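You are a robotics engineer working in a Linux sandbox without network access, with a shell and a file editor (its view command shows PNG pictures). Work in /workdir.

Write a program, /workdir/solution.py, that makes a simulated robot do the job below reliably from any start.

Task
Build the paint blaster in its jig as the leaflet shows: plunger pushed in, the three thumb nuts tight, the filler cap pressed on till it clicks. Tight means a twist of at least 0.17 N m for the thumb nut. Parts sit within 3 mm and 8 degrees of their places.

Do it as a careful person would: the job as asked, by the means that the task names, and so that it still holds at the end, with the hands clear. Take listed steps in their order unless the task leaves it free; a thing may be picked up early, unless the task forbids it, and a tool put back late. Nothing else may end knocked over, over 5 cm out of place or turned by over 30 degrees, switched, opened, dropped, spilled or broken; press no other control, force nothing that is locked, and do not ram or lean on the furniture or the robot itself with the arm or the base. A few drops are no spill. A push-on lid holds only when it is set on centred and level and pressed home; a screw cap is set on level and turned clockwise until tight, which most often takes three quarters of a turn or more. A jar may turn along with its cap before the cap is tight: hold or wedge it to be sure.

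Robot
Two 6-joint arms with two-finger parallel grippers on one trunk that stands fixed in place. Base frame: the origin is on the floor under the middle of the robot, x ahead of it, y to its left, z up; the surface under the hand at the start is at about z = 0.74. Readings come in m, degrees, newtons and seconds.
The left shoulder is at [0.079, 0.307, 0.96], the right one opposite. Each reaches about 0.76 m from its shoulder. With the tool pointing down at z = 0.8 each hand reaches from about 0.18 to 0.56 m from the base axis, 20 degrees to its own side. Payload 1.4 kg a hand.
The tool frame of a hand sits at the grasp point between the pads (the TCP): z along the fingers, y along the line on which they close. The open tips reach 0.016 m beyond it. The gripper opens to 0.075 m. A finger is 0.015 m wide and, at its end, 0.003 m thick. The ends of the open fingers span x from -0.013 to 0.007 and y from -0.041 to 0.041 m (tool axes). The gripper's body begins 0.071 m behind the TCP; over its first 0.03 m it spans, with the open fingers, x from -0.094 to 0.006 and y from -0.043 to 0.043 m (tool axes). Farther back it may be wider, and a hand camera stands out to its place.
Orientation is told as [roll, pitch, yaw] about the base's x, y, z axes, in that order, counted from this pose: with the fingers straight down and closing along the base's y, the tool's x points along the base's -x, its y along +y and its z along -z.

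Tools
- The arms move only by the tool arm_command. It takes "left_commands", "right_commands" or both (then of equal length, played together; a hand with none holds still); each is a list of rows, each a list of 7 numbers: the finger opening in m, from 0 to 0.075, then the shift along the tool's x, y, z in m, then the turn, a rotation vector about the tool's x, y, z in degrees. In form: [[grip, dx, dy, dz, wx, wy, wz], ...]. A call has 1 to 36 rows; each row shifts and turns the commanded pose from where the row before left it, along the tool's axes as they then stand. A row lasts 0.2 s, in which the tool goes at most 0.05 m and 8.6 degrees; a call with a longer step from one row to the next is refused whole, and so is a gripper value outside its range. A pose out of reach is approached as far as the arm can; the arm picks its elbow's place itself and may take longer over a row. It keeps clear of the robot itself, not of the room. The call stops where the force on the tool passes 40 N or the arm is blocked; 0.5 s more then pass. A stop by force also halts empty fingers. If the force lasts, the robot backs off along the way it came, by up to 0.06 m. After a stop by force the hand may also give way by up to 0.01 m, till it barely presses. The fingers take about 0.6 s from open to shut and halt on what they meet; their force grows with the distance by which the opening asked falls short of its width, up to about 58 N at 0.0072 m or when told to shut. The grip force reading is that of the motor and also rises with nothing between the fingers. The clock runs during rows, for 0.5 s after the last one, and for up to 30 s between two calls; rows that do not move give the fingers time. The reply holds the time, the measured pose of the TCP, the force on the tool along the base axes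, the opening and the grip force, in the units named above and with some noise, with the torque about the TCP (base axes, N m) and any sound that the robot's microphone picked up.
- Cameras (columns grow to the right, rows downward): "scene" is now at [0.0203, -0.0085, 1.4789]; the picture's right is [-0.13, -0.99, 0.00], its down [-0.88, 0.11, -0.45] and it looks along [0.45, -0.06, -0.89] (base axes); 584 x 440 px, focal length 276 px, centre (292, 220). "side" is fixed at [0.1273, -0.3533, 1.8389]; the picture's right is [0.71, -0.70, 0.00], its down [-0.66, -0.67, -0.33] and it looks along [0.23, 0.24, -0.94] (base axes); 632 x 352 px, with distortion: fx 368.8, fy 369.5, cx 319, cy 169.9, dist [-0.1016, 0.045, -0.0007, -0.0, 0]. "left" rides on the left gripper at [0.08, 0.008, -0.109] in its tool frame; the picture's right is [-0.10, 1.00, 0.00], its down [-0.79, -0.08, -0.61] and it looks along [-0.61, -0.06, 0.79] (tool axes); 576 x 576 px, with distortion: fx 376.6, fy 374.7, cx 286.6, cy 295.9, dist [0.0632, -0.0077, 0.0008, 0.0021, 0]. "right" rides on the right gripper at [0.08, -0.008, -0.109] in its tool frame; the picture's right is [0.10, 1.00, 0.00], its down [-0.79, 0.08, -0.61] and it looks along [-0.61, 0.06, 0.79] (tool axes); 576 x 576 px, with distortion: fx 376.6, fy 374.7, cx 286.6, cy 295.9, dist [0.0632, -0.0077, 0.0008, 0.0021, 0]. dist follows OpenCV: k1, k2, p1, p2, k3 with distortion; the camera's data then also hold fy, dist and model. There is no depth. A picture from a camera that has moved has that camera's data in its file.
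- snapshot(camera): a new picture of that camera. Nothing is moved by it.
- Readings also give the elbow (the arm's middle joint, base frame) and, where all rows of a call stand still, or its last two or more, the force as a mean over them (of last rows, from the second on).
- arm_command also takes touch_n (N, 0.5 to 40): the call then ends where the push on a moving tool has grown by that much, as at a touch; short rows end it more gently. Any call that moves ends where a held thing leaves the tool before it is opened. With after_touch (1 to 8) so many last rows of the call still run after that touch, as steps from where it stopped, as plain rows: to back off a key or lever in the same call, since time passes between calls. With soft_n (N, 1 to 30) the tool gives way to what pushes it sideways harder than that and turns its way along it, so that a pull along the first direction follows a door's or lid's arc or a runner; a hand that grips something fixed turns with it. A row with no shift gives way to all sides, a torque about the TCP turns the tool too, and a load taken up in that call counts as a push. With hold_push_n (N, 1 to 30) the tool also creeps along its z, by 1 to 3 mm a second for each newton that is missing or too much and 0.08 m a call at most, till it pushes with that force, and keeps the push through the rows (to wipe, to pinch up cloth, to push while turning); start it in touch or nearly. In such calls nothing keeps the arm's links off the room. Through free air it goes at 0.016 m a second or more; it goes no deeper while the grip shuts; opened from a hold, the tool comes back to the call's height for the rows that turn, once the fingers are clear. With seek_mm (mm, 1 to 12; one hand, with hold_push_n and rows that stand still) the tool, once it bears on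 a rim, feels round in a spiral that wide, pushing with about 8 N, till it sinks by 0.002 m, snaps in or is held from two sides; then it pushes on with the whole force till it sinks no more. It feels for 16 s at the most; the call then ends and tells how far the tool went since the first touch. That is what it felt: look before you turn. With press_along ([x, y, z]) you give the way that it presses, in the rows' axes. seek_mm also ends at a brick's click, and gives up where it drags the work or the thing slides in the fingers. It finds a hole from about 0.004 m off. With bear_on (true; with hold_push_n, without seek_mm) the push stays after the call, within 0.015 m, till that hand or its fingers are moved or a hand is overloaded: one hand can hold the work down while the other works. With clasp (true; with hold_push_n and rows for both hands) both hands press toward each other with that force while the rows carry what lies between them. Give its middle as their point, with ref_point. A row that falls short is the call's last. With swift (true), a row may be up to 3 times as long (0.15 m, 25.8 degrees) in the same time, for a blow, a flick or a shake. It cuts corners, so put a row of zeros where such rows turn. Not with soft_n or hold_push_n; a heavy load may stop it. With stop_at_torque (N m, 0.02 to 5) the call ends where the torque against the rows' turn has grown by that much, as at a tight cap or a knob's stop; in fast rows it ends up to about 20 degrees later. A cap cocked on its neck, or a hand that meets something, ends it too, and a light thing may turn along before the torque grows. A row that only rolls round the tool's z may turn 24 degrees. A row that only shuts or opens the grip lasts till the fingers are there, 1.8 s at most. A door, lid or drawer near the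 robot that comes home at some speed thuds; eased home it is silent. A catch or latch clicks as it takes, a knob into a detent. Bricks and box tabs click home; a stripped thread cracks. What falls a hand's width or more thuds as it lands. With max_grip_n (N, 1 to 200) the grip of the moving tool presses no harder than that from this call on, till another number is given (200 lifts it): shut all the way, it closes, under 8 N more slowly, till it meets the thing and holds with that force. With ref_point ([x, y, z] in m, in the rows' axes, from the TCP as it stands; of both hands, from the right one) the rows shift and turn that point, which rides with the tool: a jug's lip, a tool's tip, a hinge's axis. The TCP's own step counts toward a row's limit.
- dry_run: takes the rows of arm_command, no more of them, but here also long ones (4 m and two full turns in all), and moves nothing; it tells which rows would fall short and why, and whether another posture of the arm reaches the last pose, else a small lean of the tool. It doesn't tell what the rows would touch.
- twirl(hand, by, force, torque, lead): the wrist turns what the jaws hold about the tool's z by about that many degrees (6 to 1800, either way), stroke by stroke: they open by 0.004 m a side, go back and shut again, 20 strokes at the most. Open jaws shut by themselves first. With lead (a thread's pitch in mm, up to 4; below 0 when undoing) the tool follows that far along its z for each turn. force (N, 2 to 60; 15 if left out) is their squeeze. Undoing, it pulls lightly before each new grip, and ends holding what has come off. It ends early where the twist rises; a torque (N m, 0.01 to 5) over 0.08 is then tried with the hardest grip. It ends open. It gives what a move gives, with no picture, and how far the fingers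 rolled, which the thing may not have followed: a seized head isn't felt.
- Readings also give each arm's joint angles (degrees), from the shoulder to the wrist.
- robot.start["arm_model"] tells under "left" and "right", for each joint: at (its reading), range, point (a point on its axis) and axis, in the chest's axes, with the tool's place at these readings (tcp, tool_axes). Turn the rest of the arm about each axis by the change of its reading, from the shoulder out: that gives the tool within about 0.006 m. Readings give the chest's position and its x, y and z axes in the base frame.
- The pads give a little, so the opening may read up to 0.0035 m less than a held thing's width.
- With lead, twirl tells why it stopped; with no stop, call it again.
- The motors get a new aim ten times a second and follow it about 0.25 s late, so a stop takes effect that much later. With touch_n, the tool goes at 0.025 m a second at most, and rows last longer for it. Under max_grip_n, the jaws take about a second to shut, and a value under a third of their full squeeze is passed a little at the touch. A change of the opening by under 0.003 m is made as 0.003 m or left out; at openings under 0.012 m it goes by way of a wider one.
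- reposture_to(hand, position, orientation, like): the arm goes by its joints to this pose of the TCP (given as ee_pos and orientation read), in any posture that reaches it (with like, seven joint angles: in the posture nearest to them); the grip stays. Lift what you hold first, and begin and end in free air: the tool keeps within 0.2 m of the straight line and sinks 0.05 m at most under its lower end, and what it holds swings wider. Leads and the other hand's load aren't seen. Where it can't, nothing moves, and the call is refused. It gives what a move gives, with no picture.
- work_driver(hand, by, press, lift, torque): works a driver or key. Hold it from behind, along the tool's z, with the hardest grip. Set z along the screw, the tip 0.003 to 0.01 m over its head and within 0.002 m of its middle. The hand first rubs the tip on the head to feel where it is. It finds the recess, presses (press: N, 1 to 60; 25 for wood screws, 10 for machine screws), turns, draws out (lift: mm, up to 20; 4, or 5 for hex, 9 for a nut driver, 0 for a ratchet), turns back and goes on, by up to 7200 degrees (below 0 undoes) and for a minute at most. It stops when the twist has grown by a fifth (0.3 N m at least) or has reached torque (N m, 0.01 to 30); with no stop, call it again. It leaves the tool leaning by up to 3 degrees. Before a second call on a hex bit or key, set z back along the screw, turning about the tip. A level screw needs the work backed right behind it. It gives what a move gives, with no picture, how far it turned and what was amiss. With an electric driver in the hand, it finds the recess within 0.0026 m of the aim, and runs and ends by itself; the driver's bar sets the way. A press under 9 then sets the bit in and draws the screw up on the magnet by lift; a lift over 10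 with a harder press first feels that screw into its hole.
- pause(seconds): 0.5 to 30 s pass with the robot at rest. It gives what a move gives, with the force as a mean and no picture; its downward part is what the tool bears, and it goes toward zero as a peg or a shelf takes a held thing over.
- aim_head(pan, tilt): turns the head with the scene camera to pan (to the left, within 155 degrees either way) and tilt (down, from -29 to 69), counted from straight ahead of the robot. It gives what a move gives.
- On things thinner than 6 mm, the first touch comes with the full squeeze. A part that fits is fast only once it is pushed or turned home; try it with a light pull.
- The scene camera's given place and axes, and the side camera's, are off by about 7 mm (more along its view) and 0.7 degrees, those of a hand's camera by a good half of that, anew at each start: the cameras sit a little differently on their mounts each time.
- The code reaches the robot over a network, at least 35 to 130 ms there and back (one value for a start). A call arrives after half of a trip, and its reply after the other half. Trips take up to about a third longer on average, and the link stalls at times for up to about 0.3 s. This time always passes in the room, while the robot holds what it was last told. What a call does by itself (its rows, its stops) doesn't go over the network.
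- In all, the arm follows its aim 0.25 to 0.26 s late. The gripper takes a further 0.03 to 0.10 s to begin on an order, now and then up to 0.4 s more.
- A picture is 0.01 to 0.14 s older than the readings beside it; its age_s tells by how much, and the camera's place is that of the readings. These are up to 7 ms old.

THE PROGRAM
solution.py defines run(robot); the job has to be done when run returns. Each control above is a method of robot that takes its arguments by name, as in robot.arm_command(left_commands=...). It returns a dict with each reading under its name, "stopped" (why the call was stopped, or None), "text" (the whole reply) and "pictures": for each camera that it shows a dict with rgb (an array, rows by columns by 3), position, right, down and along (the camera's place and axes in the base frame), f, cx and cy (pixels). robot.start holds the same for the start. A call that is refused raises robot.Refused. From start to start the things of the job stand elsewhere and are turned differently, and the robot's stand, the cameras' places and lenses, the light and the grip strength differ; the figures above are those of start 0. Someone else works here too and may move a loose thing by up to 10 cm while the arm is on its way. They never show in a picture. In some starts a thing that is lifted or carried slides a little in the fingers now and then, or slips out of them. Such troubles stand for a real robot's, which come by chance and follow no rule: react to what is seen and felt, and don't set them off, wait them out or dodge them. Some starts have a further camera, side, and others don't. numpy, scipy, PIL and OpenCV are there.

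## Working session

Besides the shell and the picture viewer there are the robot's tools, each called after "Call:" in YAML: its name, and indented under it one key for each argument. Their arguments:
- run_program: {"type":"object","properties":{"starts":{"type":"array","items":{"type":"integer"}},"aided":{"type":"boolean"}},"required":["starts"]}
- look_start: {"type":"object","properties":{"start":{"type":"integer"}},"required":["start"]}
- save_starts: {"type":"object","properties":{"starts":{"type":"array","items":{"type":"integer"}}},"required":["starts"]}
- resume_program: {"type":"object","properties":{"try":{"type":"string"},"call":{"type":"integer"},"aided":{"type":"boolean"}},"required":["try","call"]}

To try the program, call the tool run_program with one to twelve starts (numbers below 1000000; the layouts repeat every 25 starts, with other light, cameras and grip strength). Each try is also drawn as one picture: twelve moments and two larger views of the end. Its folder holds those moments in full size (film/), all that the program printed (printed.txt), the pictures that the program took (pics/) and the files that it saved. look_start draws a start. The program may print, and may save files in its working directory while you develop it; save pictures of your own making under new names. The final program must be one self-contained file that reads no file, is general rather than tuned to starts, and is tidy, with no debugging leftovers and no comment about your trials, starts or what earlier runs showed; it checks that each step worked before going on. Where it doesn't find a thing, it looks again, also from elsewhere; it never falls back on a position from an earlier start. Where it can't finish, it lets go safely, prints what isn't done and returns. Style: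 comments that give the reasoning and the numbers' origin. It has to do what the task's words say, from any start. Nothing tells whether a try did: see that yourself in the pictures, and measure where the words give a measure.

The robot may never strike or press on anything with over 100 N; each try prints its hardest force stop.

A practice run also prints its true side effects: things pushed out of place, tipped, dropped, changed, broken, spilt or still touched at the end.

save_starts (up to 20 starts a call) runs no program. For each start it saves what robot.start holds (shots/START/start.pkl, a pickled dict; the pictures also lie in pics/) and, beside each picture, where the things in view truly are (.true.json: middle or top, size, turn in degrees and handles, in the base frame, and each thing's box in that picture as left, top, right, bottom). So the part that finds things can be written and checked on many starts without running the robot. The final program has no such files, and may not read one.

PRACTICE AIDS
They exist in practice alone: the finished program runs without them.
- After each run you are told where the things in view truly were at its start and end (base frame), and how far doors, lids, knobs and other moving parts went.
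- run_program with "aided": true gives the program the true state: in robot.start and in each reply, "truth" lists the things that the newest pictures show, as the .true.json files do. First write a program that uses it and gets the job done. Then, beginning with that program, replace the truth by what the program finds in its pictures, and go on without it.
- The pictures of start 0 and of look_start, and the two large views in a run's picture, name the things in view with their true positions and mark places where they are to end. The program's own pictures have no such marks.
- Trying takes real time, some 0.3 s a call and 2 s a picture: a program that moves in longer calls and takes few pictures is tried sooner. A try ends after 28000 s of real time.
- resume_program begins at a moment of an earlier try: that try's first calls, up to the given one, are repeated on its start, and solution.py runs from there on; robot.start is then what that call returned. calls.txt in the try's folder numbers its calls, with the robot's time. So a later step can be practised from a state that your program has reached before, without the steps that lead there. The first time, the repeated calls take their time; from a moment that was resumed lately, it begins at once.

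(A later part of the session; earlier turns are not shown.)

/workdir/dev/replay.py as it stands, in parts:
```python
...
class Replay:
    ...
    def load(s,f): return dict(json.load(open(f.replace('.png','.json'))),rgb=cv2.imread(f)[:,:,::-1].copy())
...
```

View /workdir/tmp/a.png

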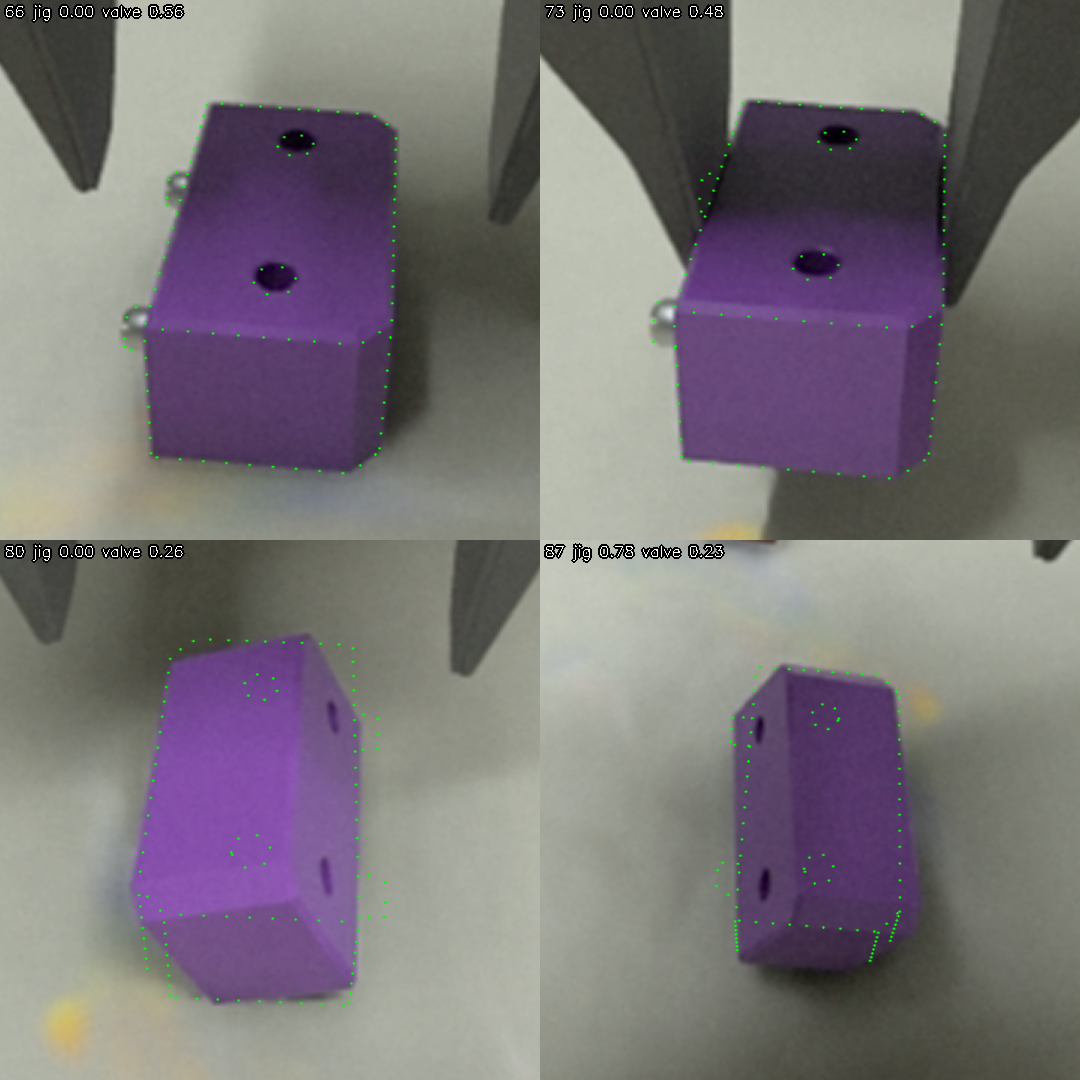

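```bash
cd /workdir/dev; python - <<'E'
import pickle,numpy as np
np.set_printoptions(precision=3,suppress=True,linewidth=200)
L=pickle.load(open('/workdir/runs/027_start123/log.pkl','rb'))
for l in L:
    if l[0]=='call' and 71<=l[1]<=78 and l[2]!='snapshot':
        r=l[4]; print(l[1],r['time_s'],r.get('right_gripper_width'),r.get('right_finger_force'),len(l[3].get('right_commands',[])),{k:v for k,v in l[3].items() if 'comm' not in k},r['text'][-200:].replace('\n',' | '))
E
cat ../src/d_arm.py
```

```text
71 162.2 0.0297 22.0 2 {'max_grip_n': 25} 1.0809] | right joints allow a turn about the tool's z of: [130.0, -100.0] | chest position: [0.0, 0.0, 0.9601] | chest axes: [[1.0, 0.0, 0.0], [0.0, 1.0, 0.0], [0.0, 0.0, 1.0]] | head pan, tilt: [-5.5, 62.5]
72 163.8 0.0297 22.5 5 {}  1.089] | right joints allow a turn about the tool's z of: [130.0, -100.0] | chest position: [0.0, 0.0, 0.9601] | chest axes: [[1.0, 0.0, 0.0], [0.0, 1.0, 0.0], [0.0, 0.0, 1.0]] | head pan, tilt: [-5.5, 62.5]
74 169.4 0.0259 21.5 21 {} , 1.0949] | right joints allow a turn about the tool's z of: [60.0, -20.0] | chest position: [0.0, 0.0, 0.9601] | chest axes: [[1.0, 0.0, 0.0], [0.0, 1.0, 0.0], [0.0, 0.0, 1.0]] | head pan, tilt: [-5.5, 62.5]
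75 171.6 0.0259 21.8 8 {} s allow a turn about the tool's z of: [60.0, -20.0] | chest position: [-0.0001, 0.0001, 0.9601] | chest axes: [[1.0, 0.0, 0.0002], [0.0, 1.0, -0.0001], [-0.0002, 0.0001, 1.0]] | head pan, tilt: [-5.5, 62.5]
76 173.0 0.0262 21.2 4 {} 9, 1.094] | right joints allow a turn about the tool's z of: [60.0, -20.0] | chest position: [0.0, 0.0, 0.9601] | chest axes: [[1.0, 0.0, 0.0], [0.0, 1.0, 0.0], [0.0, 0.0, 1.0]] | head pan, tilt: [-5.5, 62.5]
77 174.2 0.041 0.0 2 {} 9, 1.094] | right joints allow a turn about the tool's z of: [60.0, -20.0] | chest position: [0.0, 0.0, 0.9601] | chest axes: [[1.0, 0.0, 0.0], [0.0, 1.0, 0.0], [0.0, 0.0, 1.0]] | head pan, tilt: [-5.5, 62.5]
78 176.0 0.041 0.1 6 {} 4, 1.102] | right joints allow a turn about the tool's z of: [40.0, -20.0] | chest position: [0.0, 0.0, 0.9601] | chest axes: [[1.0, 0.0, 0.0], [0.0, 1.0, 0.0], [0.0, 0.0, 1.0]] | head pan, tilt: [-5.5, 62.5]
# ---------------------------------------------------------------------------------------------
# The arms. Link lengths and joint ranges are those of robot.start['arm_model']; both arms are
# alike once the joints are counted the same way round.
# ---------------------------------------------------------------------------------------------
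UPPER, FORE, BEND = 264.0, 252.24, 13.76      # the elbow is straight when it reads BEND degrees
FLIP = pose(np.diag([-1.0, 1.0, -1.0]))       # the tool's axes when the fingers point straight down
WRIST_TO_TOOL = shift(-44, 0, -166.3) @ FLIP
# The joints keep 5 degrees off their stops, and the elbow 22 off the straight, where it loses control.
LOWEST, HIGHEST = np.array([(-110, -83, 36, -83, -83, -113), (110, 113, 170, 83, 83, 113)], float)
GRACE = np.array([4, 4, 10, 4, 4, 4])         # how far beyond these a joint is ever sent
WIDE = 75.0         # the widest opening
CRUISE = TABLE + 72     # the studs end 52 above the table; hand and load travel 20 higher
# What the readings don't know: joint offsets (degrees), the place of the arm's foot (mm), the
# camera's seat (mm, radians) and the play in the gears (degrees), which is new after every move.
ERROR_SPREAD = np.r_[[3.0] * 6, [12.0] * 3, spread_of(4.5, 0.45), [0.16] * 6]
# Measured by pressing on the board: the joints' stiffness in N m a radian, and their friction in degrees.
STIFFNESS = np.array([80, 80, 80, 10, 10, 10])
FRICTION = (0.3, 0.48, 0.25, 0.35, 0.28, 0.28)
OFFSETS, FOOT, SEAT, PLAY = slice(0, 6), slice(6, 9), slice(9, 15), slice(15, 21)


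    """This attempt came to nothing, but another may do better."""


class Replan(Again):
    """The part is there, but doesn't lie as the plan had it."""


def forward(q):
    """The tool's pose, seen from the arm's foot, for six joint angles in degrees."""
    return (turn(Z, q[0]) @ shift(20) @ turn(Y, q[1]) @ shift(z=UPPER) @ turn(Y, q[2] - 90) @ shift(245, 0, 60)
            @ turn(Y, q[3] - 90) @ shift(z=-74) @ turn(X, q[4]) @ turn(Z, q[5]) @ WRIST_TO_TOOL)


def inverse(T):
    """The joint angles for one pose or many, elbow up. Out of reach, the elbow comes out bent backward."""
    x, y, z = np.moveaxis(T @ inv(WRIST_TO_TOOL), (-2, -1), (0, 1))[:3]
    swing = np.arctan2(y[3], x[3])
    x, y = x * np.cos(swing) + y * np.sin(swing), y * np.cos(swing) - x * np.sin(swing)
    pitch = np.arctan2(x[2], z[2])
    out, up = x[3] + 74 * np.sin(pitch) - 20, z[3] + 74 * np.cos(pitch)
    c = (out ** 2 + up ** 2 - UPPER ** 2 - FORE ** 2) / (2 * UPPER * FORE)
    elbow = np.arccos(np.clip(c, -1, 1)) + np.minimum(1 - c, 0)
    lean = np.arctan2(out, up) - np.arctan2(FORE * np.sin(elbow), UPPER + FORE * np.cos(elbow))
    q = np.stack([swing, lean, elbow, pitch - lean - elbow, -np.arcsin(y[2]), np.arctan2(y[0], y[1])], -1)
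    return np.degrees(q) + (0, 0, BEND, 180 - BEND, 0, 0)


def eased(poses, mm, degrees):
    """Poses along a path, at most that far apart, which start and end slowly."""
    steps = np.array([untwist(inv(A) @ B) for A, B in zip(poses, poses[1:])])
    length = np.maximum(np.linalg.norm(steps[:, :3], axis=1) / mm,
                        np.degrees(np.linalg.norm(steps[:, 3:], axis=1)) / degrees) + 1e-6
    rows = np.arange(np.ceil(length.sum() + min(length.sum(), 2)))
    speed = np.minimum(np.minimum(rows, rows[::-1]) + 1, 2.5)
    at = np.interp(np.cumsum(speed) / speed.sum() * length.sum(), np.r_[0, np.cumsum(length)], np.arange(len(poses)))
    index = np.minimum(at.astype(int), len(steps) - 1)
    return [poses[i] @ twist(steps[i] * (s - i)) for i, s in zip(index, at)]


def slopes_of(predict, errors):
    back, probes = inv(predict(errors)), np.diag(ERROR_SPREAD * 1e-4)
    return np.array([untwist(back @ predict(errors + e)) for e in probes]).T / probes.diagonal()


def tool_at(p, yaw, lean=0.0, roll=0.0):
    """The tool at p with its camera behind it as seen along yaw, and the fingers leaning forward."""
    return flat(*p, yaw) @ turn(Y, -lean) @ turn(X, roll) @ FLIP


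class Arm:
    """One arm with its camera. It takes and gives true poses in the world, and learns its own errors."""

    def __init__(self, robot, name):
        self.robot, self.name = robot, name
        self.side = 1 if name == 'left' else -1
        self.foot = np.array(robot.start['chest position']) * 1000 + (60, 300 * self.side, 0)
        self.errors, self.doubt = np.zeros(len(ERROR_SPREAD)), np.diag(ERROR_SPREAD ** 2)
        # Each joint's sag and friction in degrees, and their covariance.
        self.lag = np.c_[np.zeros(6), FRICTION]
        self.lag_doubt = np.tile(np.diag([0.3, 0.1]) ** 2, (6, 1, 1))
        self.opening, self.heard = WIDE, ''
        # The part in the fingers, the grasp on it, and its pose in the tool frame.
        self.load = self.grasp = self.held = None
        self.take(robot.start)
        self.aim = self.read
        self.told_seat = inv(self.read) @ Picture(robot.start['pictures'][name]).told

    def take(self, reply):
        turned = Rotation.from_euler('xyz', reply[self.name + '_orientation'], degrees=True).as_matrix()
        self.read = pose(turned, np.array(reply[self.name + '_ee_pos']) * 1000) @ FLIP
        self.width = reply[self.name + '_gripper_width'] * 1000
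        self.force, self.moment = (np.array(reply[self.name + key]) for key in ('_force', '_moment'))
        self.heard += str(reply.get('heard') or '')

    def placed(self, read, errors):
        q = inverse(shift(*-self.foot) @ read) + errors[OFFSETS] + errors[PLAY]
        return shift(*self.foot + errors[FOOT]) @ forward(q)

    @property
    def tool(self):
        return self.placed(self.read, self.errors)

    @property
    def holding(self):
        return self.load is not None and self.width > self.grasp.width - 6

    def seat(self, errors=None):
        """The camera's pose in the tool frame."""
        return self.told_seat @ twist((self.errors if errors is None else errors)[SEAT])

    def joints(self, T):
        """What the joints read when the tool truly is at T."""
        return inverse(shift(*-self.foot - self.errors[FOOT]) @ T) - self.errors[OFFSETS] - self.errors[PLAY]

    def slack(self, T):
        """Degrees that the joints have to spare at T; below zero it is out of reach."""
        q = self.joints(T)
        return np.minimum(q - LOWEST, HIGHEST - q).min(-1)

    def camera(self, errors):
        return self.placed(self.read, errors) @ self.seat(errors)

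    def bearing(self, p):
        return np.degrees(np.arctan2(p[1] - self.foot[1], p[0] - self.foot[0]))

    def facing(self, swing, out, z, lean=0.0):
        """The tool that far out from the foot, with its wrist straight."""
        return tool_at(apply(flat(*self.foot[:2], z, swing), (out, 0, 0)), swing, lean)

    def spread(self, predict):
        """The standard deviations of a pose that `predict` tells from the errors."""
        H = slopes_of(predict, self.errors)
        return np.sqrt((H @ self.doubt @ H.T).diagonal())

    def learn(self, predict, seen, cover):
        """Iterated Kalman step: such a pose was seen, with that covariance."""
        x = self.errors
        for _ in range(3):
            H = slopes_of(predict, x)
            gain = self.doubt @ H.T @ np.linalg.inv(H @ self.doubt @ H.T + cover)
            x = self.errors + gain @ (untwist(inv(predict(x)) @ seen) + H @ (x - self.errors))
        self.errors, self.doubt = x, self.doubt - gain @ H @ self.doubt

    def touched(self, z):
        """Learns from the finger tips resting lightly on that level."""
        tips = np.array([(x, y * self.width, 16) for x in (-11, 7) for y in (-0.5, 0.5)])
        tip = shift(*tips[apply(self.tool, tips)[:, 2].argmin()])
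        # The tips are felt about half a mm before they are seen to touch.
        seen = shift(*(self.tool @ tip)[:2, 3], z + 0.5)
        say('touched', (self.tool @ tip)[2, 3] - z - 0.5)  # dev
        self.learn(lambda e: shift(*(self.placed(self.read, e) @ tip)[:3, 3]), seen, np.diag([1e4, 1e4, 0.3 ** 2, 1, 1, 1]))

    def loosen(self, share):
        """After a move, that share of the play is unknown again."""
        keep = np.ones(len(self.errors))
        keep[PLAY] = np.sqrt(1 - share)
        self.errors = self.errors * keep
        self.doubt = self.doubt * np.outer(keep, keep) + np.diag((1 - keep ** 2) * ERROR_SPREAD ** 2)

    def send(self, aims, **options):
        """Commands these (joint angles, opening) pairs, one a row."""
        aims = [(shift(*self.foot) @ forward(np.clip(q, LOWEST - GRACE, HIGHEST + GRACE)), opening) for q, opening in aims]
        while aims:
            rows = []
            while aims and len(rows) < 36:
                # A step beyond the robot's limits of 50 mm and 8.6 degrees (thrice that if swift) is split.
                step, self.opening = untwist(inv(self.aim) @ aims[0][0]), float(np.clip(aims[0][1], 0, WIDE))
                size = max(np.linalg.norm(step[:3]) / 49, np.degrees(np.linalg.norm(step[3:])) / 8.5)
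                size /= 3 if options.get('swift') else 1
                step = step / np.ceil(size) if size > 1 else step
                self.aim = self.aim @ twist(step) if size > 1 else aims.pop(0)[0]
                rows.append([self.opening / 1000, *(step[:3] / 1000).tolist(), *np.degrees(step[3:]).tolist()])
            reply = self.robot.arm_command(**{self.name + '_commands': rows}, **options)
            self.take(reply)
            if reply['stopped'] or 'out of reach' in reply['text']:
                # The robot has cut its commanded pose back, so the sag has to be learned anew.
                self.aim = self.read
                self.lag_doubt += np.diag([0.5, 0]) ** 2
                raise Again(reply['stopped'] or 'the robot found a pose out of reach')

    def drive(self, legs, mm, degrees):
        """For each row along the legs: the joint angles, the way that each joint turns, and the opening."""
        start, opening = self.tool, self.opening
        rows = [(self.joints(start), np.zeros(6), opening)]
        for leg in legs:
            if np.isscalar(leg):
                # The arm follows a quarter of a second late: a row lets it arrive before the fingers move.
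                opening = leg
                rows += [rows[-1], (*rows[-1][:2], opening)]
                continue
            path = [start] + eased([start, *np.reshape(leg, (-1, 4, 4))], mm, degrees)
            angles, start = self.joints(np.array(path)), path[-1]
            steps = np.diff(angles, axis=0)
            # A joint with under 0.04 degrees to go is better left alone.
            ways = np.sign(steps) * np.minimum(np.abs(steps).sum(0) / 0.04, 1) ** 2
            rows += [(q, way, opening) for q, way in zip(angles[1:], ways)]
        return map(np.array, zip(*rows[1:]))

    def move(self, *legs, mm=42.0, degrees=7.5, free=True, push=(0, 0, 0), **options):
        """Moves through the legs, each a pose, a list of poses or an opening, and comes to rest after each.

        Friction holds each joint some tenths of a degree behind its aim, so the aim leads by that
        much; at the end it goes to the middle of the dead band, lest the joint creep. What a move
        through free air still misses teaches the sag and the friction.
        """
        q, ways, openings = self.drive(legs, mm, degrees)
        sag, stick = self.lag[:, 0] + self.give(push, (0, 0, 10)), self.lag[:, 1]
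        free = free and not np.any(push)
        aims = list(zip(q + sag + stick * ways, openings))
        length = np.abs(np.diff(np.vstack([self.joints(self.tool), q]), axis=0)).sum(0)
        self.send([*aims, aims[-1], aims[-1], (q[-1] + sag, openings[-1])], **options)
        note('move', self.name, length, ways[-1], q[-1], self.joints(self.tool), self.lag.copy(), free, mm)  # dev
        if free:
            self.lag_doubt += np.diag([1, 0.03]) * min(0.02 + 0.005 * length.max(), 0.3) ** 2
            for j, miss in enumerate(q[-1] - self.joints(self.tool)):
                H, P = np.array([1, ways[-1, j]]), self.lag_doubt[j]
                if abs(H[1]) > 0.9:
                    gain = P @ H / (H @ P @ H + 0.15 ** 2)
                    self.lag[j] += gain * np.clip(miss, -0.8, 0.8)
                    self.lag_doubt[j] = P - np.outer(gain, H @ P)
            self.lag[:, 1] = np.maximum(self.lag[:, 1], 0.02)
        self.loosen(min(1.0, 0.3 + length.max() / 10))

    def give(self, force, point):
        """How far each joint's aim must lie beyond it for that force (N) at a point in the tool frame."""
        q = self.joints(self.tool)
        slopes = np.array([apply(forward(q + d), point) - apply(forward(q), point) for d in np.eye(6) * 1e-3])
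        return np.degrees(np.degrees(slopes @ force) / STIFFNESS)

    def fingers(self, opening, **options):
        self.send([(inverse(shift(*-self.foot) @ self.aim), opening)] * 2, **options)

    def snapshot(self):
        pic = Picture(self.robot.snapshot(camera=self.name)['pictures'][self.name])
        # The camera's told place is the newest reading, and with more digits.
        self.read = pic.told @ inv(self.told_seat)
        pic.cam = self.camera(self.errors)
        return pic
```

```bash
cd /workdir; cat src/e_bench.py src/f_find.py
```

```text
# ---------------------------------------------------------------------------------------------
# The bench: what stands where, how the hands get about, and how the jig calibrates them.
# ---------------------------------------------------------------------------------------------
class Failed(Exception):
    """A step that couldn't be done."""


class Part:
    """A part at the pose T. It lies flat on that level; with None, its height and tilt have to be seen, too."""

    def __init__(self, kind, T, level=TABLE):
        self.kind, self.level, self.score, self.seated = kind, level, 0.0, False
        self.put(T)

    def put(self, T):
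        B = T @ inv(self.kind.lies)
        self.T = T if self.level is None else flat(*B[:2, 3], self.level, yaw_of(B)) @ self.kind.lies

    @property
    def merit(self):
        """A grey outline may also fit a piece of something else, as the barrel's does the plunger's rod."""
        return self.score - 0.12 * (self.kind.paint == 'metal')

    @property
    def body(self):
        return self.kind.shape, self.T

    @property
    def middle(self):
        return apply(self.T, self.kind.shape.middle)


def clearance(body, others):
    """About the least distance in mm from a body to the others as it is lowered to its pose."""
    shape, T = body
    middle = apply(T, shape.middle)
    return min([other.room(apply(inv(B) @ T, shape.skin)) for other, B in others
                if np.linalg.norm((apply(B, other.middle) - middle)[:2]) < shape.radius + other.radius + MARGINS[-1]],
               default=MARGINS[-1])


def floor(P, bodies):
    """The height of what lies under each of the points."""
    roofs = [shape.roof_at(apply(inv(T), P))[:, MARGINS.index(0)] + T[2, 3] for shape, T in bodies]
    return np.maximum(np.max(roofs, axis=0), TABLE)


def lowest(bodies):
    return min(apply(T, shape.verts)[:, 2].min() for shape, T in bodies)


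class Bench:
    def __init__(self, robot):
        self.robot = robot
        self.arms = [Arm(robot, 'left'), Arm(robot, 'right')]
        self.jig = self.leaflet = None
        self.landmark = JIG
        self.parts = []
        # What has come to nothing: how often each grasp missed, and the parts that had to be sought again.
        self.misses, self.doubted = collections.Counter(), []

    def bodies(self, but=None):
        """All that is known to lie on the table."""
        return [(JIG, self.jig)] + [p.body for p in self.parts if p is not but]

    @property
    def stands(self):
        """What a loose part may have come to lie on."""
        return [(JIG, self.jig)] + [p.body for p in self.parts if p.seated or p.kind is REST]

    def on_rest(self, P):
        """Whether any of the points is over the plunger rest, or within 3 mm of it."""
        return any((np.abs(apply(inv(rest.T), P)[..., :2]) < REST.size[:2] / 2 + 3).all(-1).any()
                   for rest in self.loose(REST))

    def on_jig(self, kind, T):
        return np.mean(floor(apply(T, kind.shape.skin), [(JIG, self.jig)]) > TABLE + 1) > 0.1

    def level(self, kind, T):
        """The level that a loose part at T lies on; None if it may be propped on some edge."""
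        if self.on_jig(kind, T):
            return None
        if kind is REST or not self.on_rest(apply(T, kind.shape.skin)):
            return TABLE
        return TABLE + REST_TOP * self.on_rest(apply(T, kind.shape.middle)) if kind.shape.radius < 20 else None

    def loose(self, kind):
        return [p for p in self.parts if p.kind is kind and not p.seated]

    @property
    def furniture(self):
        return [PLATE, self.leaflet] if self.leaflet else [PLATE]

    def room(self, arm, T, opening, but=None):
        """The room round the hand at T. The leaflet and the robot's plate are known 9 mm less well than the parts."""
        hand = hand_shape(round(opening))
        read = shift(*arm.foot) @ forward(arm.joints(T))
        return min(clearance((hand, T), self.bodies(but)), clearance((hand, T), self.furniture) - 9,
                   clearance((hand, read), [KEEP_OUT]) - 2)

    def space(self, part, T):
        """The room round a part that lies on the table at T."""
        corners = apply(inv(self.jig) @ T, part.kind.shape.verts)[:, :2]
        return min(clearance((part.kind.shape, T), self.bodies(but=part) + [self.leaflet]),
                   (corners - TOP[0]).min(), (TOP[1] - corners).min())

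    def travel(self, arm, goal):
        """Up, across by the joints and down."""
        def carried(T):
            return [(hand_shape(round(arm.width)), T)] + ([(arm.load.kind.shape, T @ arm.held)] if arm.load else [])

        def raised(T):
            return shift(z=max(0.0, CRUISE - lowest(carried(T)))) @ T

        def across(*stops):
            q = [arm.joints(T) for T in stops]
            q = np.vstack([np.linspace(a, b, int(np.abs(b - a).max() / 5) + 2) for a, b in zip(q, q[1:])])
            return [raised(arm.placed(shift(*arm.foot) @ forward(v), arm.errors)) for v in q]

        up, over = raised(arm.tool), raised(goal)
        # Where the leaflet or the robot's plate is in the way, the hand goes by way of mid-air.
        ways = [[up, over]] + [[up] + [arm.facing(arm.bearing(T[:3, 3]), out, 930) for T in (up, over)] + [over]
                               for out in (380, 300)]
        for stops in ways:
            path = across(*stops)
            room = [min(clearance(b, self.furniture + [KEEP_OUT]) for b in carried(T)) for T in path]
            if min(room) >= min(18, room[0], room[-1]):
                break
        arm.move(*[leg for leg, far in ((up, gap(arm.tool, up)[0] > 1), (path, True),
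                                        (goal, gap(goal, over)[0] > 1)) if far])

    def park(self, arm):
        """Folded and swung outward, the arm is clear of the other one and of the head's view."""
        goal = arm.facing(45 * arm.side, 235, 980)
        if gap(arm.tool, goal)[0] > 40:
            self.travel(arm, goal)

    def nearest(self, p):
        return self.arms[int(p[1] < 0)]

    def make_way(self, arm):
        self.park(self.arms[arm is self.arms[0]])

    def find_jig(self):
        """The shell is one of the large teal patches in the head's view."""
        for pan, tilt in ((None, None), (0, 55), (20, 60), (-20, 60)):
            if tilt:
                self.robot.aim_head(pan=pan, tilt=tilt)
            pic = Picture(self.robot.snapshot(camera='scene')['pictures']['scene'])
            fits = []
            for px in patches(hued(pic, 'teal', np.ones(pic.size[::-1], bool)))[:4]:
                # The muzzle points to the right, and the shell's middle of area is at (93, 20).
                T = flat(*pic.on_level(px.mean(0), TABLE + BOARD + 8)[0, :2], TABLE + BOARD, -90) @ shift(-93, -20)
                fits += search(pic, JIG, T, 45, np.arange(-15, 16, 3), count=2)
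            best = max(fits, key=lambda f: f.score, default=None)
            if best and best.score > 0.28:
                self.jig = flat(*best.T[:2, 3], TABLE + BOARD, yaw_of(best.T))
                # The leaflet stands somewhere behind the jig and faces the robot.
                fits = search(pic, LEAFLET, self.jig @ flat(105, 275, -BOARD, 90), 240, np.arange(-30, 31, 2), count=6)
                self.leaflet = LEAFLET, max(fits, key=lambda f: f.score).T
                return
        raise Failed('the jig is not in sight')

    def hand_in(self, arm, pic, pieces='fingers roots body'):
        return hand_shape(round(arm.width), pieces), pic.cam @ inv(arm.seat())

    def fix_camera(self, arm, pic):
        """Learns where the camera sits on the hand from the outline of the fingers."""
        shape, T = self.hand_in(arm, pic, 'fingers')
        spread = arm.spread(arm.seat)
        fit = Fit(pic, shape, T, 2 * spread + spread_of(0.3, 0.05), 24 if spread.max() > 1.5 else 3.5,
                  [self.hand_in(arm, pic, 'roots body')], pic.cam)
        if fit.score > 0.6:
            # The model of the fingers is good to some tenths of a mm, however often they are seen.
            cover = np.linalg.inv(fit.info + np.diag(spread_of(20, 3) ** -2.0)) * 4 + np.diag(spread_of(0.3, 0.05) ** 2)
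            arm.learn(arm.seat, inv(fit.T) @ pic.cam, cover)
            pic.cam = arm.camera(arm.errors)
        return fit

    def look(self, arm):
        """A picture from the hand's camera, with its pose as well known as can be."""
        pic = arm.snapshot()
        if not arm.load and arm.width > 40:
            self.fix_camera(arm, pic)
        pic.fixed = self.fix(arm, pic)
        pic.hand = self.hand_in(arm, pic)
        return pic

    def fix(self, arm, pic):
        """Learns from the jig where the camera truly is. Gives False if the jig doesn't show well."""
        others = [self.hand_in(arm, pic)]
        others += [p.body for p in self.parts if p.seated and (p.kind is not COVER or self.landmark is JIG)]
        if arm.load:
            others.append((arm.load.kind.shape, arm.tool @ arm.held))
        spread = arm.spread(arm.camera)
        reach = pic.f[0] * np.linalg.norm(spread[3:]) + pic.scale(self.jig[:3, 3]) * np.linalg.norm(spread[:3])
        spread = 2 * spread + spread_of(3, 0.7)

        def refined(T, reach):
            return Fit(pic, self.landmark, T, spread, reach, others, pic.cam, most=900)

        fit = refined(self.jig, min(6 + 1.5 * reach, 24))
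        if fit.length < 300:
            return False
        if fit.score < 0.5:
            guesses = search(pic, self.landmark, self.jig, 70 if reach > 20 else 20, np.arange(-9, 10, 3), others, 3)
            fit = max([fit] + [refined(g.T, 16) for g in guesses], key=lambda f: f.score)
        if fit.score < 0.36:
            return False
        cover = np.linalg.inv(fit.info + np.diag(spread_of(50, 8) ** -2.0)) * 4
        arm.learn(arm.camera, self.jig @ inv(fit.T) @ pic.cam, cover)
        pic.cam = arm.camera(arm.errors)
        return True

    def visit(self, arm, p, distance, angle=0, leans=(0, 15, 30, 45)):
        """A picture of p from that far and about that many degrees to the side; None if there's no such view."""
        for lean, more in itertools.product(leans, (0, -20, 20, -40, 40, -70, 70)):
            T = tool_at((0, 0, 0), arm.bearing(p) + angle + more, lean)
            # The fingers begin 33 degrees off the tool's axis; the free half's middle is at 18.
            eye = arm.seat()[:3, 3] + distance * apply(turn(Y, -18), Z)
            T = shift(*p - apply(T, eye)) @ T
            if arm.slack(T) > 3 and lowest([(hand_shape(round(WIDE)), T)]) > CRUISE and self.room(arm, T, WIDE) >= 13:
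                self.make_way(arm)
                arm.opening = WIDE
                try:
                    self.travel(arm, T)
                except Again:
                    continue
                return self.look(arm)
        return None
# ---------------------------------------------------------------------------------------------
# Finding the loose parts. Patches in the picture only suggest them: the table bears splashes of
# the same paints, so the outline has to fit as well, and in every picture that shows the place.
# ---------------------------------------------------------------------------------------------
def backdrop(bench, pic, astray):
    """Gives a function that masks the pixels in which nothing is known but table, wood or teal, as named.

    The jig counts only when something has gone astray.
    """
    px = np.stack(np.meshgrid(*[np.arange(2, n, 4) for n in pic.size]), -1)
    P = pic.on_level(px, TABLE)
    place = apply(inv(bench.jig), P)[:, :2]
    # Beyond 600 mm a pixel is too coarse for the small parts.
    near = ((place > TOP[0] - 25) & (place < TOP[1])).all(1) & (np.linalg.norm(P - pic.cam[:3, 3], axis=1) < 600)
    known = bench.stands + [pic.hand, *bench.furniture] + [p.body for p in bench.parts if p.score > 0.55 and not p.seated]
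    _, _, seen, who = cast([(shape, inv(pic.cam) @ T) for shape, T in known], pic.rays(px)[near])
    paint = np.full(len(P), -1)
    paint[near] = np.where((who != 0) | astray, seen, -1)
    paint = cv2.resize(paint.reshape(px.shape[:2]).astype(np.int16), pic.size.tolist(), interpolation=cv2.INTER_NEAREST)
    return lambda *names: cv2.erode(np.isin(paint, [PAINT_INDEX[n] for n in names]).astype(np.uint8), disc(9)) > 0


def suggestions(bench, pic, kinds, astray):
    """(kind, where the middle of its painted portion may be) for each patch of a fitting hue and size."""
    before = backdrop(bench, pic, astray)
    table = before('table')
    if table.sum() < 2000:
        return
    # On the table, grey parts show by their sharp edges alone; shadows are softer than 3.5% a pixel.
    tone = tones(pic.layer(0.9))
    sharp = np.hypot(*np.gradient(tone[..., 0])) > 0.035
    gaudy = np.linalg.norm(tone[..., 1:] - np.median(tone[table][:, 1:], axis=0), axis=2) > 0.25
    grey = sharp & before('table', 'wood') & (cv2.dilate(gaudy.astype(np.uint8), disc(7)) == 0)
    grey = (grey | (before('wood', 'teal') & ~gaudy)).astype(np.uint8)
    grey = patches(cv2.morphologyEx(cv2.morphologyEx(grey, cv2.MORPH_CLOSE, disc(11)), cv2.MORPH_OPEN, disc(5)))
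    for kind in kinds:
        for px in grey if kind.paint in ('white', 'metal', 'black') else patches(
                hued(pic, kind.paint, table) & before(*{'table', 'wood', 'teal'} - {kind.paint})):
            z = TABLE + REST_TOP + kind.patch[2]
            for _ in range(2):
                z = np.median(floor(pic.on_level(px, z), bench.stands)) + kind.patch[2]
            (x, y), sides, _ = cv2.minAreaRect(pic.on_level(px, z)[:, :2].astype(np.float32))
            if 0.6 * kind.size[0] < max(sides) < 1.35 * np.linalg.norm(kind.size) + 14 and min(sides) > 0.4 * kind.size[1]:
                yield kind, np.array([x, y, z])


def refit(bench, pic, part, reach=7.0):
    """The part fitted anew within `reach` mm of where it is believed to be.

    Even on a known level its height is left free, as the camera's own may be off by 2 mm.
    """
    spread = spread_of((6, 6, 3), (12, 5, 8)) if part.level is None else spread_of((6, 6, 2), (0.5, 0.5, 8))
    return Fit(pic, part.kind.shape, part.T, spread, reach * pic.scale(part.middle), [pic.hand] + bench.bodies(but=part),
               part.T @ shift(*part.kind.shape.middle), most=300)


def seek_out(bench, pic, kind, p):
    """The best fit of that kind of part with its painted portion near p."""
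    turns, fits = np.arange(0, kind.period or 1, 4 if kind is COVER else 7.5), []
    # Near the jig or the rest, it may also be propped up on them.
    around = p + kind.size[0] * 2 * np.array([(np.cos(a), np.sin(a), 0) for a in range(44)]) * np.linspace(0, 1, 44)[:, None]
    propped = floor(p[None], [(JIG, bench.jig)])[0] > TABLE + 1 or (kind is PLUNGER and bench.on_rest(around))
    for T, level in [(pose(kind.lies[:3, :3], p), True), (shift(*p + 2 * Z), False)][:1 + propped]:
        fits += search(pic, kind.shape, T @ shift(*-kind.patch), 7 + 0.12 * kind.size[0], turns, [pic.hand] + bench.stands,
                       4, kind.patch, level)
    return max(fits, key=lambda f: f.score, default=None)


def overlap(a, b):
    return (REST not in (a.kind, b.kind) or a.kind is b.kind) and min(clearance(a.body, [b.body]), clearance(b.body, [a.body])) < -2


def bore_sign(bench, pic, part):
    """1 if the picture shows a bore at the cylinder's +x end or a shut -x end, -1 if the reverse, else 0."""
    fit = refit(bench, pic, part, 5)
    sight = unit(apply(inv(fit.T), pic.cam[:3, 3]) - CYLINDER.shape.middle)
    end, a = np.sign(sight[0]), np.arange(12) * np.pi / 6
    P = apply(fit.T, [np.c_[np.full(12, 40 * end), r * np.cos(a), 14 + r * np.sin(a)] for r in (2.5, 9.5)])
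    px, hiding = pic.pixels(P), [(s, inv(pic.cam) @ T) for s, T in [pic.hand] + bench.bodies(but=part)]
    # An end shows well enough when it is seen at 25 degrees or more.
    if fit.score < 0.35 or abs(sight[0]) < 0.42 or not pic.inside(px).all():
        return 0
    if (cast(hiding, pic.rays(px))[0] < apply(inv(pic.cam), P)[..., 2].ravel()).any():
        return 0
    middle, rim = np.median(tones(sample(pic.layer(0.6), px))[..., 0], axis=1)
    say('bore', pic.call, round(fit.score, 2), round(sight[0], 2), round(pic.scale(part.middle), 2), round(rim - middle, 2))  # dev
    # The bore is at least a third darker than the face round it.
    return end if rim - middle > 0.22 else -end


def find_bore(bench, part, pics):
    """Turns the cylinder's pose so that +x is its open end, and takes more pictures if need be."""
    sign = sum(bore_sign(bench, pic, part) for pic in pics if pic.inside(pic.pixels(part.middle)))
    arm = bench.nearest(part.middle)
    for angle in (0, 180, 25, 205):
        angle = wrap(yaw_of(part.T) + angle - arm.bearing(part.middle))
        if abs(sign) < 2 and abs(angle) < 110 and (pic := bench.visit(arm, part.middle, 240, angle, (30, 45, 15, 0))):
            sign += bore_sign(bench, pic, part)
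    say('BORE', sign)  # dev
    part.T = part.T @ turn(Z, 180 * (sign < 0))


def weigh(bench, pics, part):
    """Gives the part a score from the five nearest views of it; they also tell its height and tilt, if need be."""
    views = [pic for pic in pics if pic.inside(pic.pixels(part.middle)) and 0.6 < pic.scale(part.middle) < 6]
    views = sorted(views, key=lambda pic: -pic.scale(part.middle))[:5]
    for reach in (9, 6, 5) if part.level is None else (5,):
        fits = [fit for fit in (refit(bench, pic, part, reach) for pic in views) if fit.clear > 0.7]
        if not fits:
            return
        if part.level is None:
            part.put(blend([fit for fit in fits if fit.score >= 0.7 * max(f.score for f in fits)], 1.5))
    # Near views count most. A little weight on zero favours what is seen more than once.
    weights = np.array([fit.length for fit in fits]) + 1
    part.score = weights @ [fit.score for fit in fits] / (weights.sum() + 0.1 * weights.max())
    # What was twice tried for in vain at one place is likely no part at all.
    vain = sum(d.kind is part.kind and np.linalg.norm(d.middle - part.middle) < 12 for d in bench.doubted)
    part.score *= 0.8 ** max(vain - 1, 0)


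def find_parts(bench, pics, wanted, least=0.28, lost=None):
    """Adds to the bench's parts the best-founded ones of the wanted kinds. Gives the kinds that are still missing."""
    tried, found = [], []
    hints = [(pic, *hint) for pic in pics for hint in suggestions(bench, pic, dict.fromkeys(wanted), bool(bench.doubted))]
    if lost:
        hints += [(pic, lost.kind, apply(lost.T, lost.kind.patch)) for pic in pics]
    for pic, kind, p in sorted(hints, key=lambda h: -h[0].scale(h[2])):
        known = any(f.kind.paint == kind.paint and f.score > 0.55 and f.kind.shape.depth_of(apply(inv(f.T), [p]))[0] > -6
                    for f in found + bench.parts)
        if known or sum(k is kind and np.linalg.norm(p - q) < 12 for k, q in tried) >= 3:
            continue
        tried.append((kind, p))
        fit = seek_out(bench, pic, kind, p)
        if fit and fit.score > 0.3 and fit.clear > 0.6:
            found.append(Part(kind, blend([fit]), bench.level(kind, fit.T)))
            weigh(bench, pics, found[-1])
    wanted = list(wanted)
    for part in sorted(found, key=lambda f: -f.merit):
        # Two things can't be in one place; the better-founded one stays.
        rivals = [p for p in bench.parts if overlap(part, p)]
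        if part.score > least and part.kind in wanted and all(not p.seated and p.merit < part.merit for p in rivals):
            bench.parts = [p for p in bench.parts if p not in rivals] + [part]
            wanted.remove(part.kind)
            if part.kind is CYLINDER:
                find_bore(bench, part, pics)
    bench.rivals = found  # dev
    say('FOUND', [(p.kind.name, p.middle.round().tolist(), round(p.score, 2), p in bench.parts) for p in found], 'MISSING', [k.name for k in wanted])  # dev
    return wanted


# The views of each arm's half of the table: ahead of the jig's middle and to the arm's side of it,
# distance and angle. The first four, of the jig, also calibrate the arm.
VIEWS = [(0, 0, 400, 0), (0, 0, 280, 70), (0, 0, 280, -70), (0, 0, 260, 0),
         (200, 110, 360, 0), (200, 360, 380, 0), (30, 400, 380, 0), (-110, 380, 380, 0), (-110, 130, 340, 0)]


def survey(bench, wanted, angle=0):
    """Looks over the whole table. Gives the kinds that are still missing."""
    pics = [bench.visit(arm, apply(bench.jig, (105 - aside * arm.side, ahead, 0)), distance, turned + angle)
            for arm in bench.arms for ahead, aside, distance, turned in VIEWS]
    pics = [pic for pic in pics if pic]
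    # The rest comes first, since other things may lie on it.
    if not bench.loose(REST):
        find_parts(bench, pics, [REST], 0.45)
    return find_parts(bench, pics, wanted)


def locate(bench, kind, lost):
    """Finds one more part of that kind: round the place where the lost one was, if any, else anywhere."""
    if lost in bench.parts:
        bench.parts.remove(lost)
        bench.doubted.append(lost)
    if lost:
        pics, near = [], np.r_[lost.middle[:2], TABLE]
        for distance, angle in ((330, 0), (260, 60), (260, -60), (430, 20)):
            if pic := bench.visit(bench.nearest(near), near, distance, angle):
                pics.append(pic)
                if len(pics) > 1 and not find_parts(bench, pics, [kind], 0.42 if len(pics) < 4 else 0.34, lost):
                    return
    for angle in (40, -40):
        if not survey(bench, [kind], angle):
            return
    raise Failed(f'the {kind.name} is nowhere to be seen')
```

```bash
cd /workdir/dev; cat tr.py | head -30; python - <<'E'
import pickle,numpy as np,glob
np.set_printoptions(precision=3,suppress=True,linewidth=200)
for run in sorted(glob.glob('/workdir/runs/0[12]*')):
    try: L=pickle.load(open(run+'/log.pkl','rb'))
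    except Exception as e: continue
    n=max(l[1] for l in L)
    if n<150: continue
    ev=[]; cur=''; inut=False
    last={}
    for i,l in enumerate(L):
        if l[0]=='note' and l[2]=='say':
            s=l[3]
            if s.startswith('PLAN'): cur=s[5:14]; inut=False
            if s.startswith('nut '): inut=True
            if s.startswith('held') and not inut:
                t=s.replace('[',' ').replace(']',' ').split()
                try:
                    near=float(t[1]); wide=float(t[8]); w=np.array(t[9:15],float)
                    if wide>near+0.1 and wide>0.3 and (np.linalg.norm(w[:3])>3.5 or abs(w[4])>4): ev.append(f'{l[1]} {cur} SLIDE {w} {near}/{wide}')
                except Exception: pass
        if l[0]=='call' and l[4].get('stopped') and 'left the tool' in l[4]['stopped'] and not (cur.startswith('thumb') and l[3].get('max_grip_n') or inut):
            after=None
            for m in L[i+1:]:
                if m[0]=='call' and m[4].get('truth'):
                    key={'air chamb':'chamber','valve blo':'valve','pump cyli':'cylinder','thumb nut':'nut','filler ca':'cap'}.get(cur,cur.split()[0])
                    c=[(x['tilt'],round(x['centre'][2]*1000)) for x in m[4]['truth'] if key in x['name'] and 'rest' not in x['name']]
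                    if c: after=c; break
            ev.append(f'{l[1]} {cur} DROP {after}')
    print(run.split('/')[-1],n,ev)
E
```

```text
"""tr.py run from to regex: true poses in the blaster's frame at the snapshots"""
import sys,glob,pickle,re,numpy as np
run=sorted(glob.glob(f'/workdir/runs/{sys.argv[1]}*'))[0]; a,b=int(sys.argv[2]),int(sys.argv[3]); S=None
L=pickle.load(open(run+'/log.pkl','rb')); S=[np.array(x['centre'])*1000 for l in L if l[0]=='call' for x in l[4].get('truth') or [] if 'shell' in x['name']][0]; prev=None
for l in L:
    if l[0]!='call' or not l[4].get('truth'): continue
    for x in l[4]['truth']:
        if 'shell' in x['name'] and S is None: S=np.array(x['centre'])*1000
    if a<=l[1]<=b and l[2]=='snapshot':
        o=[f"{x['name'].split()[-1]} ({S[1]+103.5-x['centre'][1]*1000:.1f} {x['centre'][0]*1000-S[0]-5:.1f} {x['centre'][2]*1000-748:.1f} y{x['yaw']+90:.0f} t{x['tilt']:.0f})" for x in l[4]['truth'] if re.search(sys.argv[4],x['name'])]
        if o and o!=prev: print(l[1],' '.join(o)); prev=oTraceback (most recent call last):
  File "<stdin>", line 6, in <module>
  File "<stdin>", line 6, in <genexpr>
KeyError: 1
```

```bash
cd /workdir/dev; cat > slips.py <<'E'
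import pickle,numpy as np,glob,sys
np.set_printoptions(precision=1,suppress=True,linewidth=200)
for run in sorted(glob.glob('/workdir/runs/'+(sys.argv[1] if sys.argv[1:] else '0[1-9]')+'*')):
    try: L=pickle.load(open(run+'/log.pkl','rb')); n=max(l[1] for l in L)
    except Exception as e: continue
    if n<150: continue
    ev=[]; cur=''; inut=False; wid={}
    for i,l in enumerate(L):
        if l[0]=='note' and l[2]=='say':
            s=l[3]
            if s.startswith('PLAN'): cur=s[5:14]; inut=False
            if s.startswith('nut '): inut=True
            if s.startswith('held') and not inut:
                t=s.replace('[',' ').replace(']',' ').split()
                try:
                    near=float(t[1]); wide=float(t[8]); w=np.array(t[9:15],float)
                    if wide>near+0.1 and wide>0.3 and (np.linalg.norm(w[:3])>4.5 or abs(w[4])>4): ev.append(f'{l[1]} {cur} SLIDE {w} {near}/{wide}')
                except Exception: pass
        if l[0]=='call' and l[4].get('stopped') and 'left the tool' in l[4]['stopped'] and not (cur.startswith('thumb') and l[3].get('max_grip_n') or inut):
            after=None
            for m in L[i+1:]:
                if m[0]=='call' and m[4].get('truth'):
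                    key={'air chamb':'chamber','valve blo':'valve','pump cyli':'cylinder','thumb nut':'nut','filler ca':'cap'}.get(cur,cur.split()[0])
                    c=[(x['tilt'],round(x['centre'][2]*1000)) for x in m[4]['truth'] if key in x['name'] and 'rest' not in x['name']]
                    if c: after=c; break
            ev.append(f'{l[1]} {cur} DROP {after}')
    print(run.split('/')[-1],n,ev)
E
python slips.py
```

```text
014_start5 221 []
015_start5 160 []
015_start8 161 []
017_start13 246 []
019_start13 315 []
020_start13 496 []
021_start13 376 []
022_start13 423 []
023_start53 416 []
023_start58 300 []
025_start100 630 ['255 barrel ri SLIDE [-4.5  0.3 -0.8 -0.  -1.8 -0.5] 0.38/0.65']
025_start101 567 ['214 spring le SLIDE [-4.4 -0.2 -4.5  0.   0.7  0.7] 0.37/0.65']
025_start102 223 []
025_start107 360 ['115 pump cyli SLIDE [ 2.   0.4 -0.6 -0.   4.2 -0.5] 0.33/0.46', '249 spring le SLIDE [ 0.8 -1.6  4.6 -0.  -0.9 -0.9] 0.37/0.51', '251 spring le SLIDE [ 4.9 -1.2  5.2  0.  -1.2 -0.4] 0.38/0.62']
025_start108 500 []
025_start112 230 ['86 valve blo DROP [(0, 753)]']
025_start114 551 []
025_start124 587 ['201 barrel ri SLIDE [-5.1 -0.1 -0.6 -0.1 -0.9  0.2] 0.38/0.63', '222 spring le SLIDE [-4.7 -0.  -3.8  0.   1.5  0. ] 0.37/0.65', '296 tank righ SLIDE [-3.7 -0.2 -0.8 -0.5 -9.9 -0.6] 0.22/0.5']
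026_start104 263 []
026_start106 444 ['176 barrel ri SLIDE [-5.1 -0.1 -0.2  0.  -0.9  0.3] 0.34/0.69']
026_start109 536 ['225 barrel ri SLIDE [-5.   0.1 -0.6  0.  -0.8 -0.2] 0.36/0.55']
026_start110 486 ['220 spring le SLIDE [-4.2 -0.3 -5.1 -0.1  0.8 -1.1] 0.29/0.5']
026_start111 509 []
026_start115 271 []
026_start116 543 ['237 spring le SLIDE [-6.3  0.2 -4.7 -0.  -0.7 -0.5] 0.36/0.47', '322 thumb nut SLIDE [ 3.5 -0.   3.1 -0.  -1.9 -0. ] 0.35/0.45', '427 thumb nut SLIDE [ 0.4  0.  -1.5 -0.  -7.6 -0.3] 0.49/0.73']
026_start117 495 ['120 plunger l SLIDE [-0.9  0.1 -0.9  0.1  7.7 -0.3] 0.34/0.5']
027_start118 566 []
027_start119 727 ['321 spring le SLIDE [-2.6 -0.  -5.6 -0.   0.4 -0.1] 0.36/0.55']
027_start120 674 ['330 spring le SLIDE [-2.8  0.2 -4.9 -0.   0.3 -1.3] 0.45/0.72']
027_start121 602 ['260 spring le SLIDE [-4.7 -0.3 -2.8 -0.   0.3 -0. ] 0.5/0.64']
027_start122 1116 ['325 spring le DROP [(1, 747)]', '341 spring le SLIDE [-5.5  0.2 -4.6  0.   0.4 -0.2] 0.39/0.58', '474 thumb nut SLIDE [ 0.4 -0.   1.8 -0.  -5.6 -0.1] 0.5/0.62', '588 thumb nut DROP [(0, 788), (0, 746), (0, 788)]']
027_start123 321 []
027_start129 639 ['274 spring le SLIDE [ 6.4  0.5  0.9  0.   1.3 -0.1] 0.3/0.48']
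027_start136 519 ['223 spring le SLIDE [-5.2 -0.  -3.9  0.   1.5  0.3] 0.3/0.5']
```

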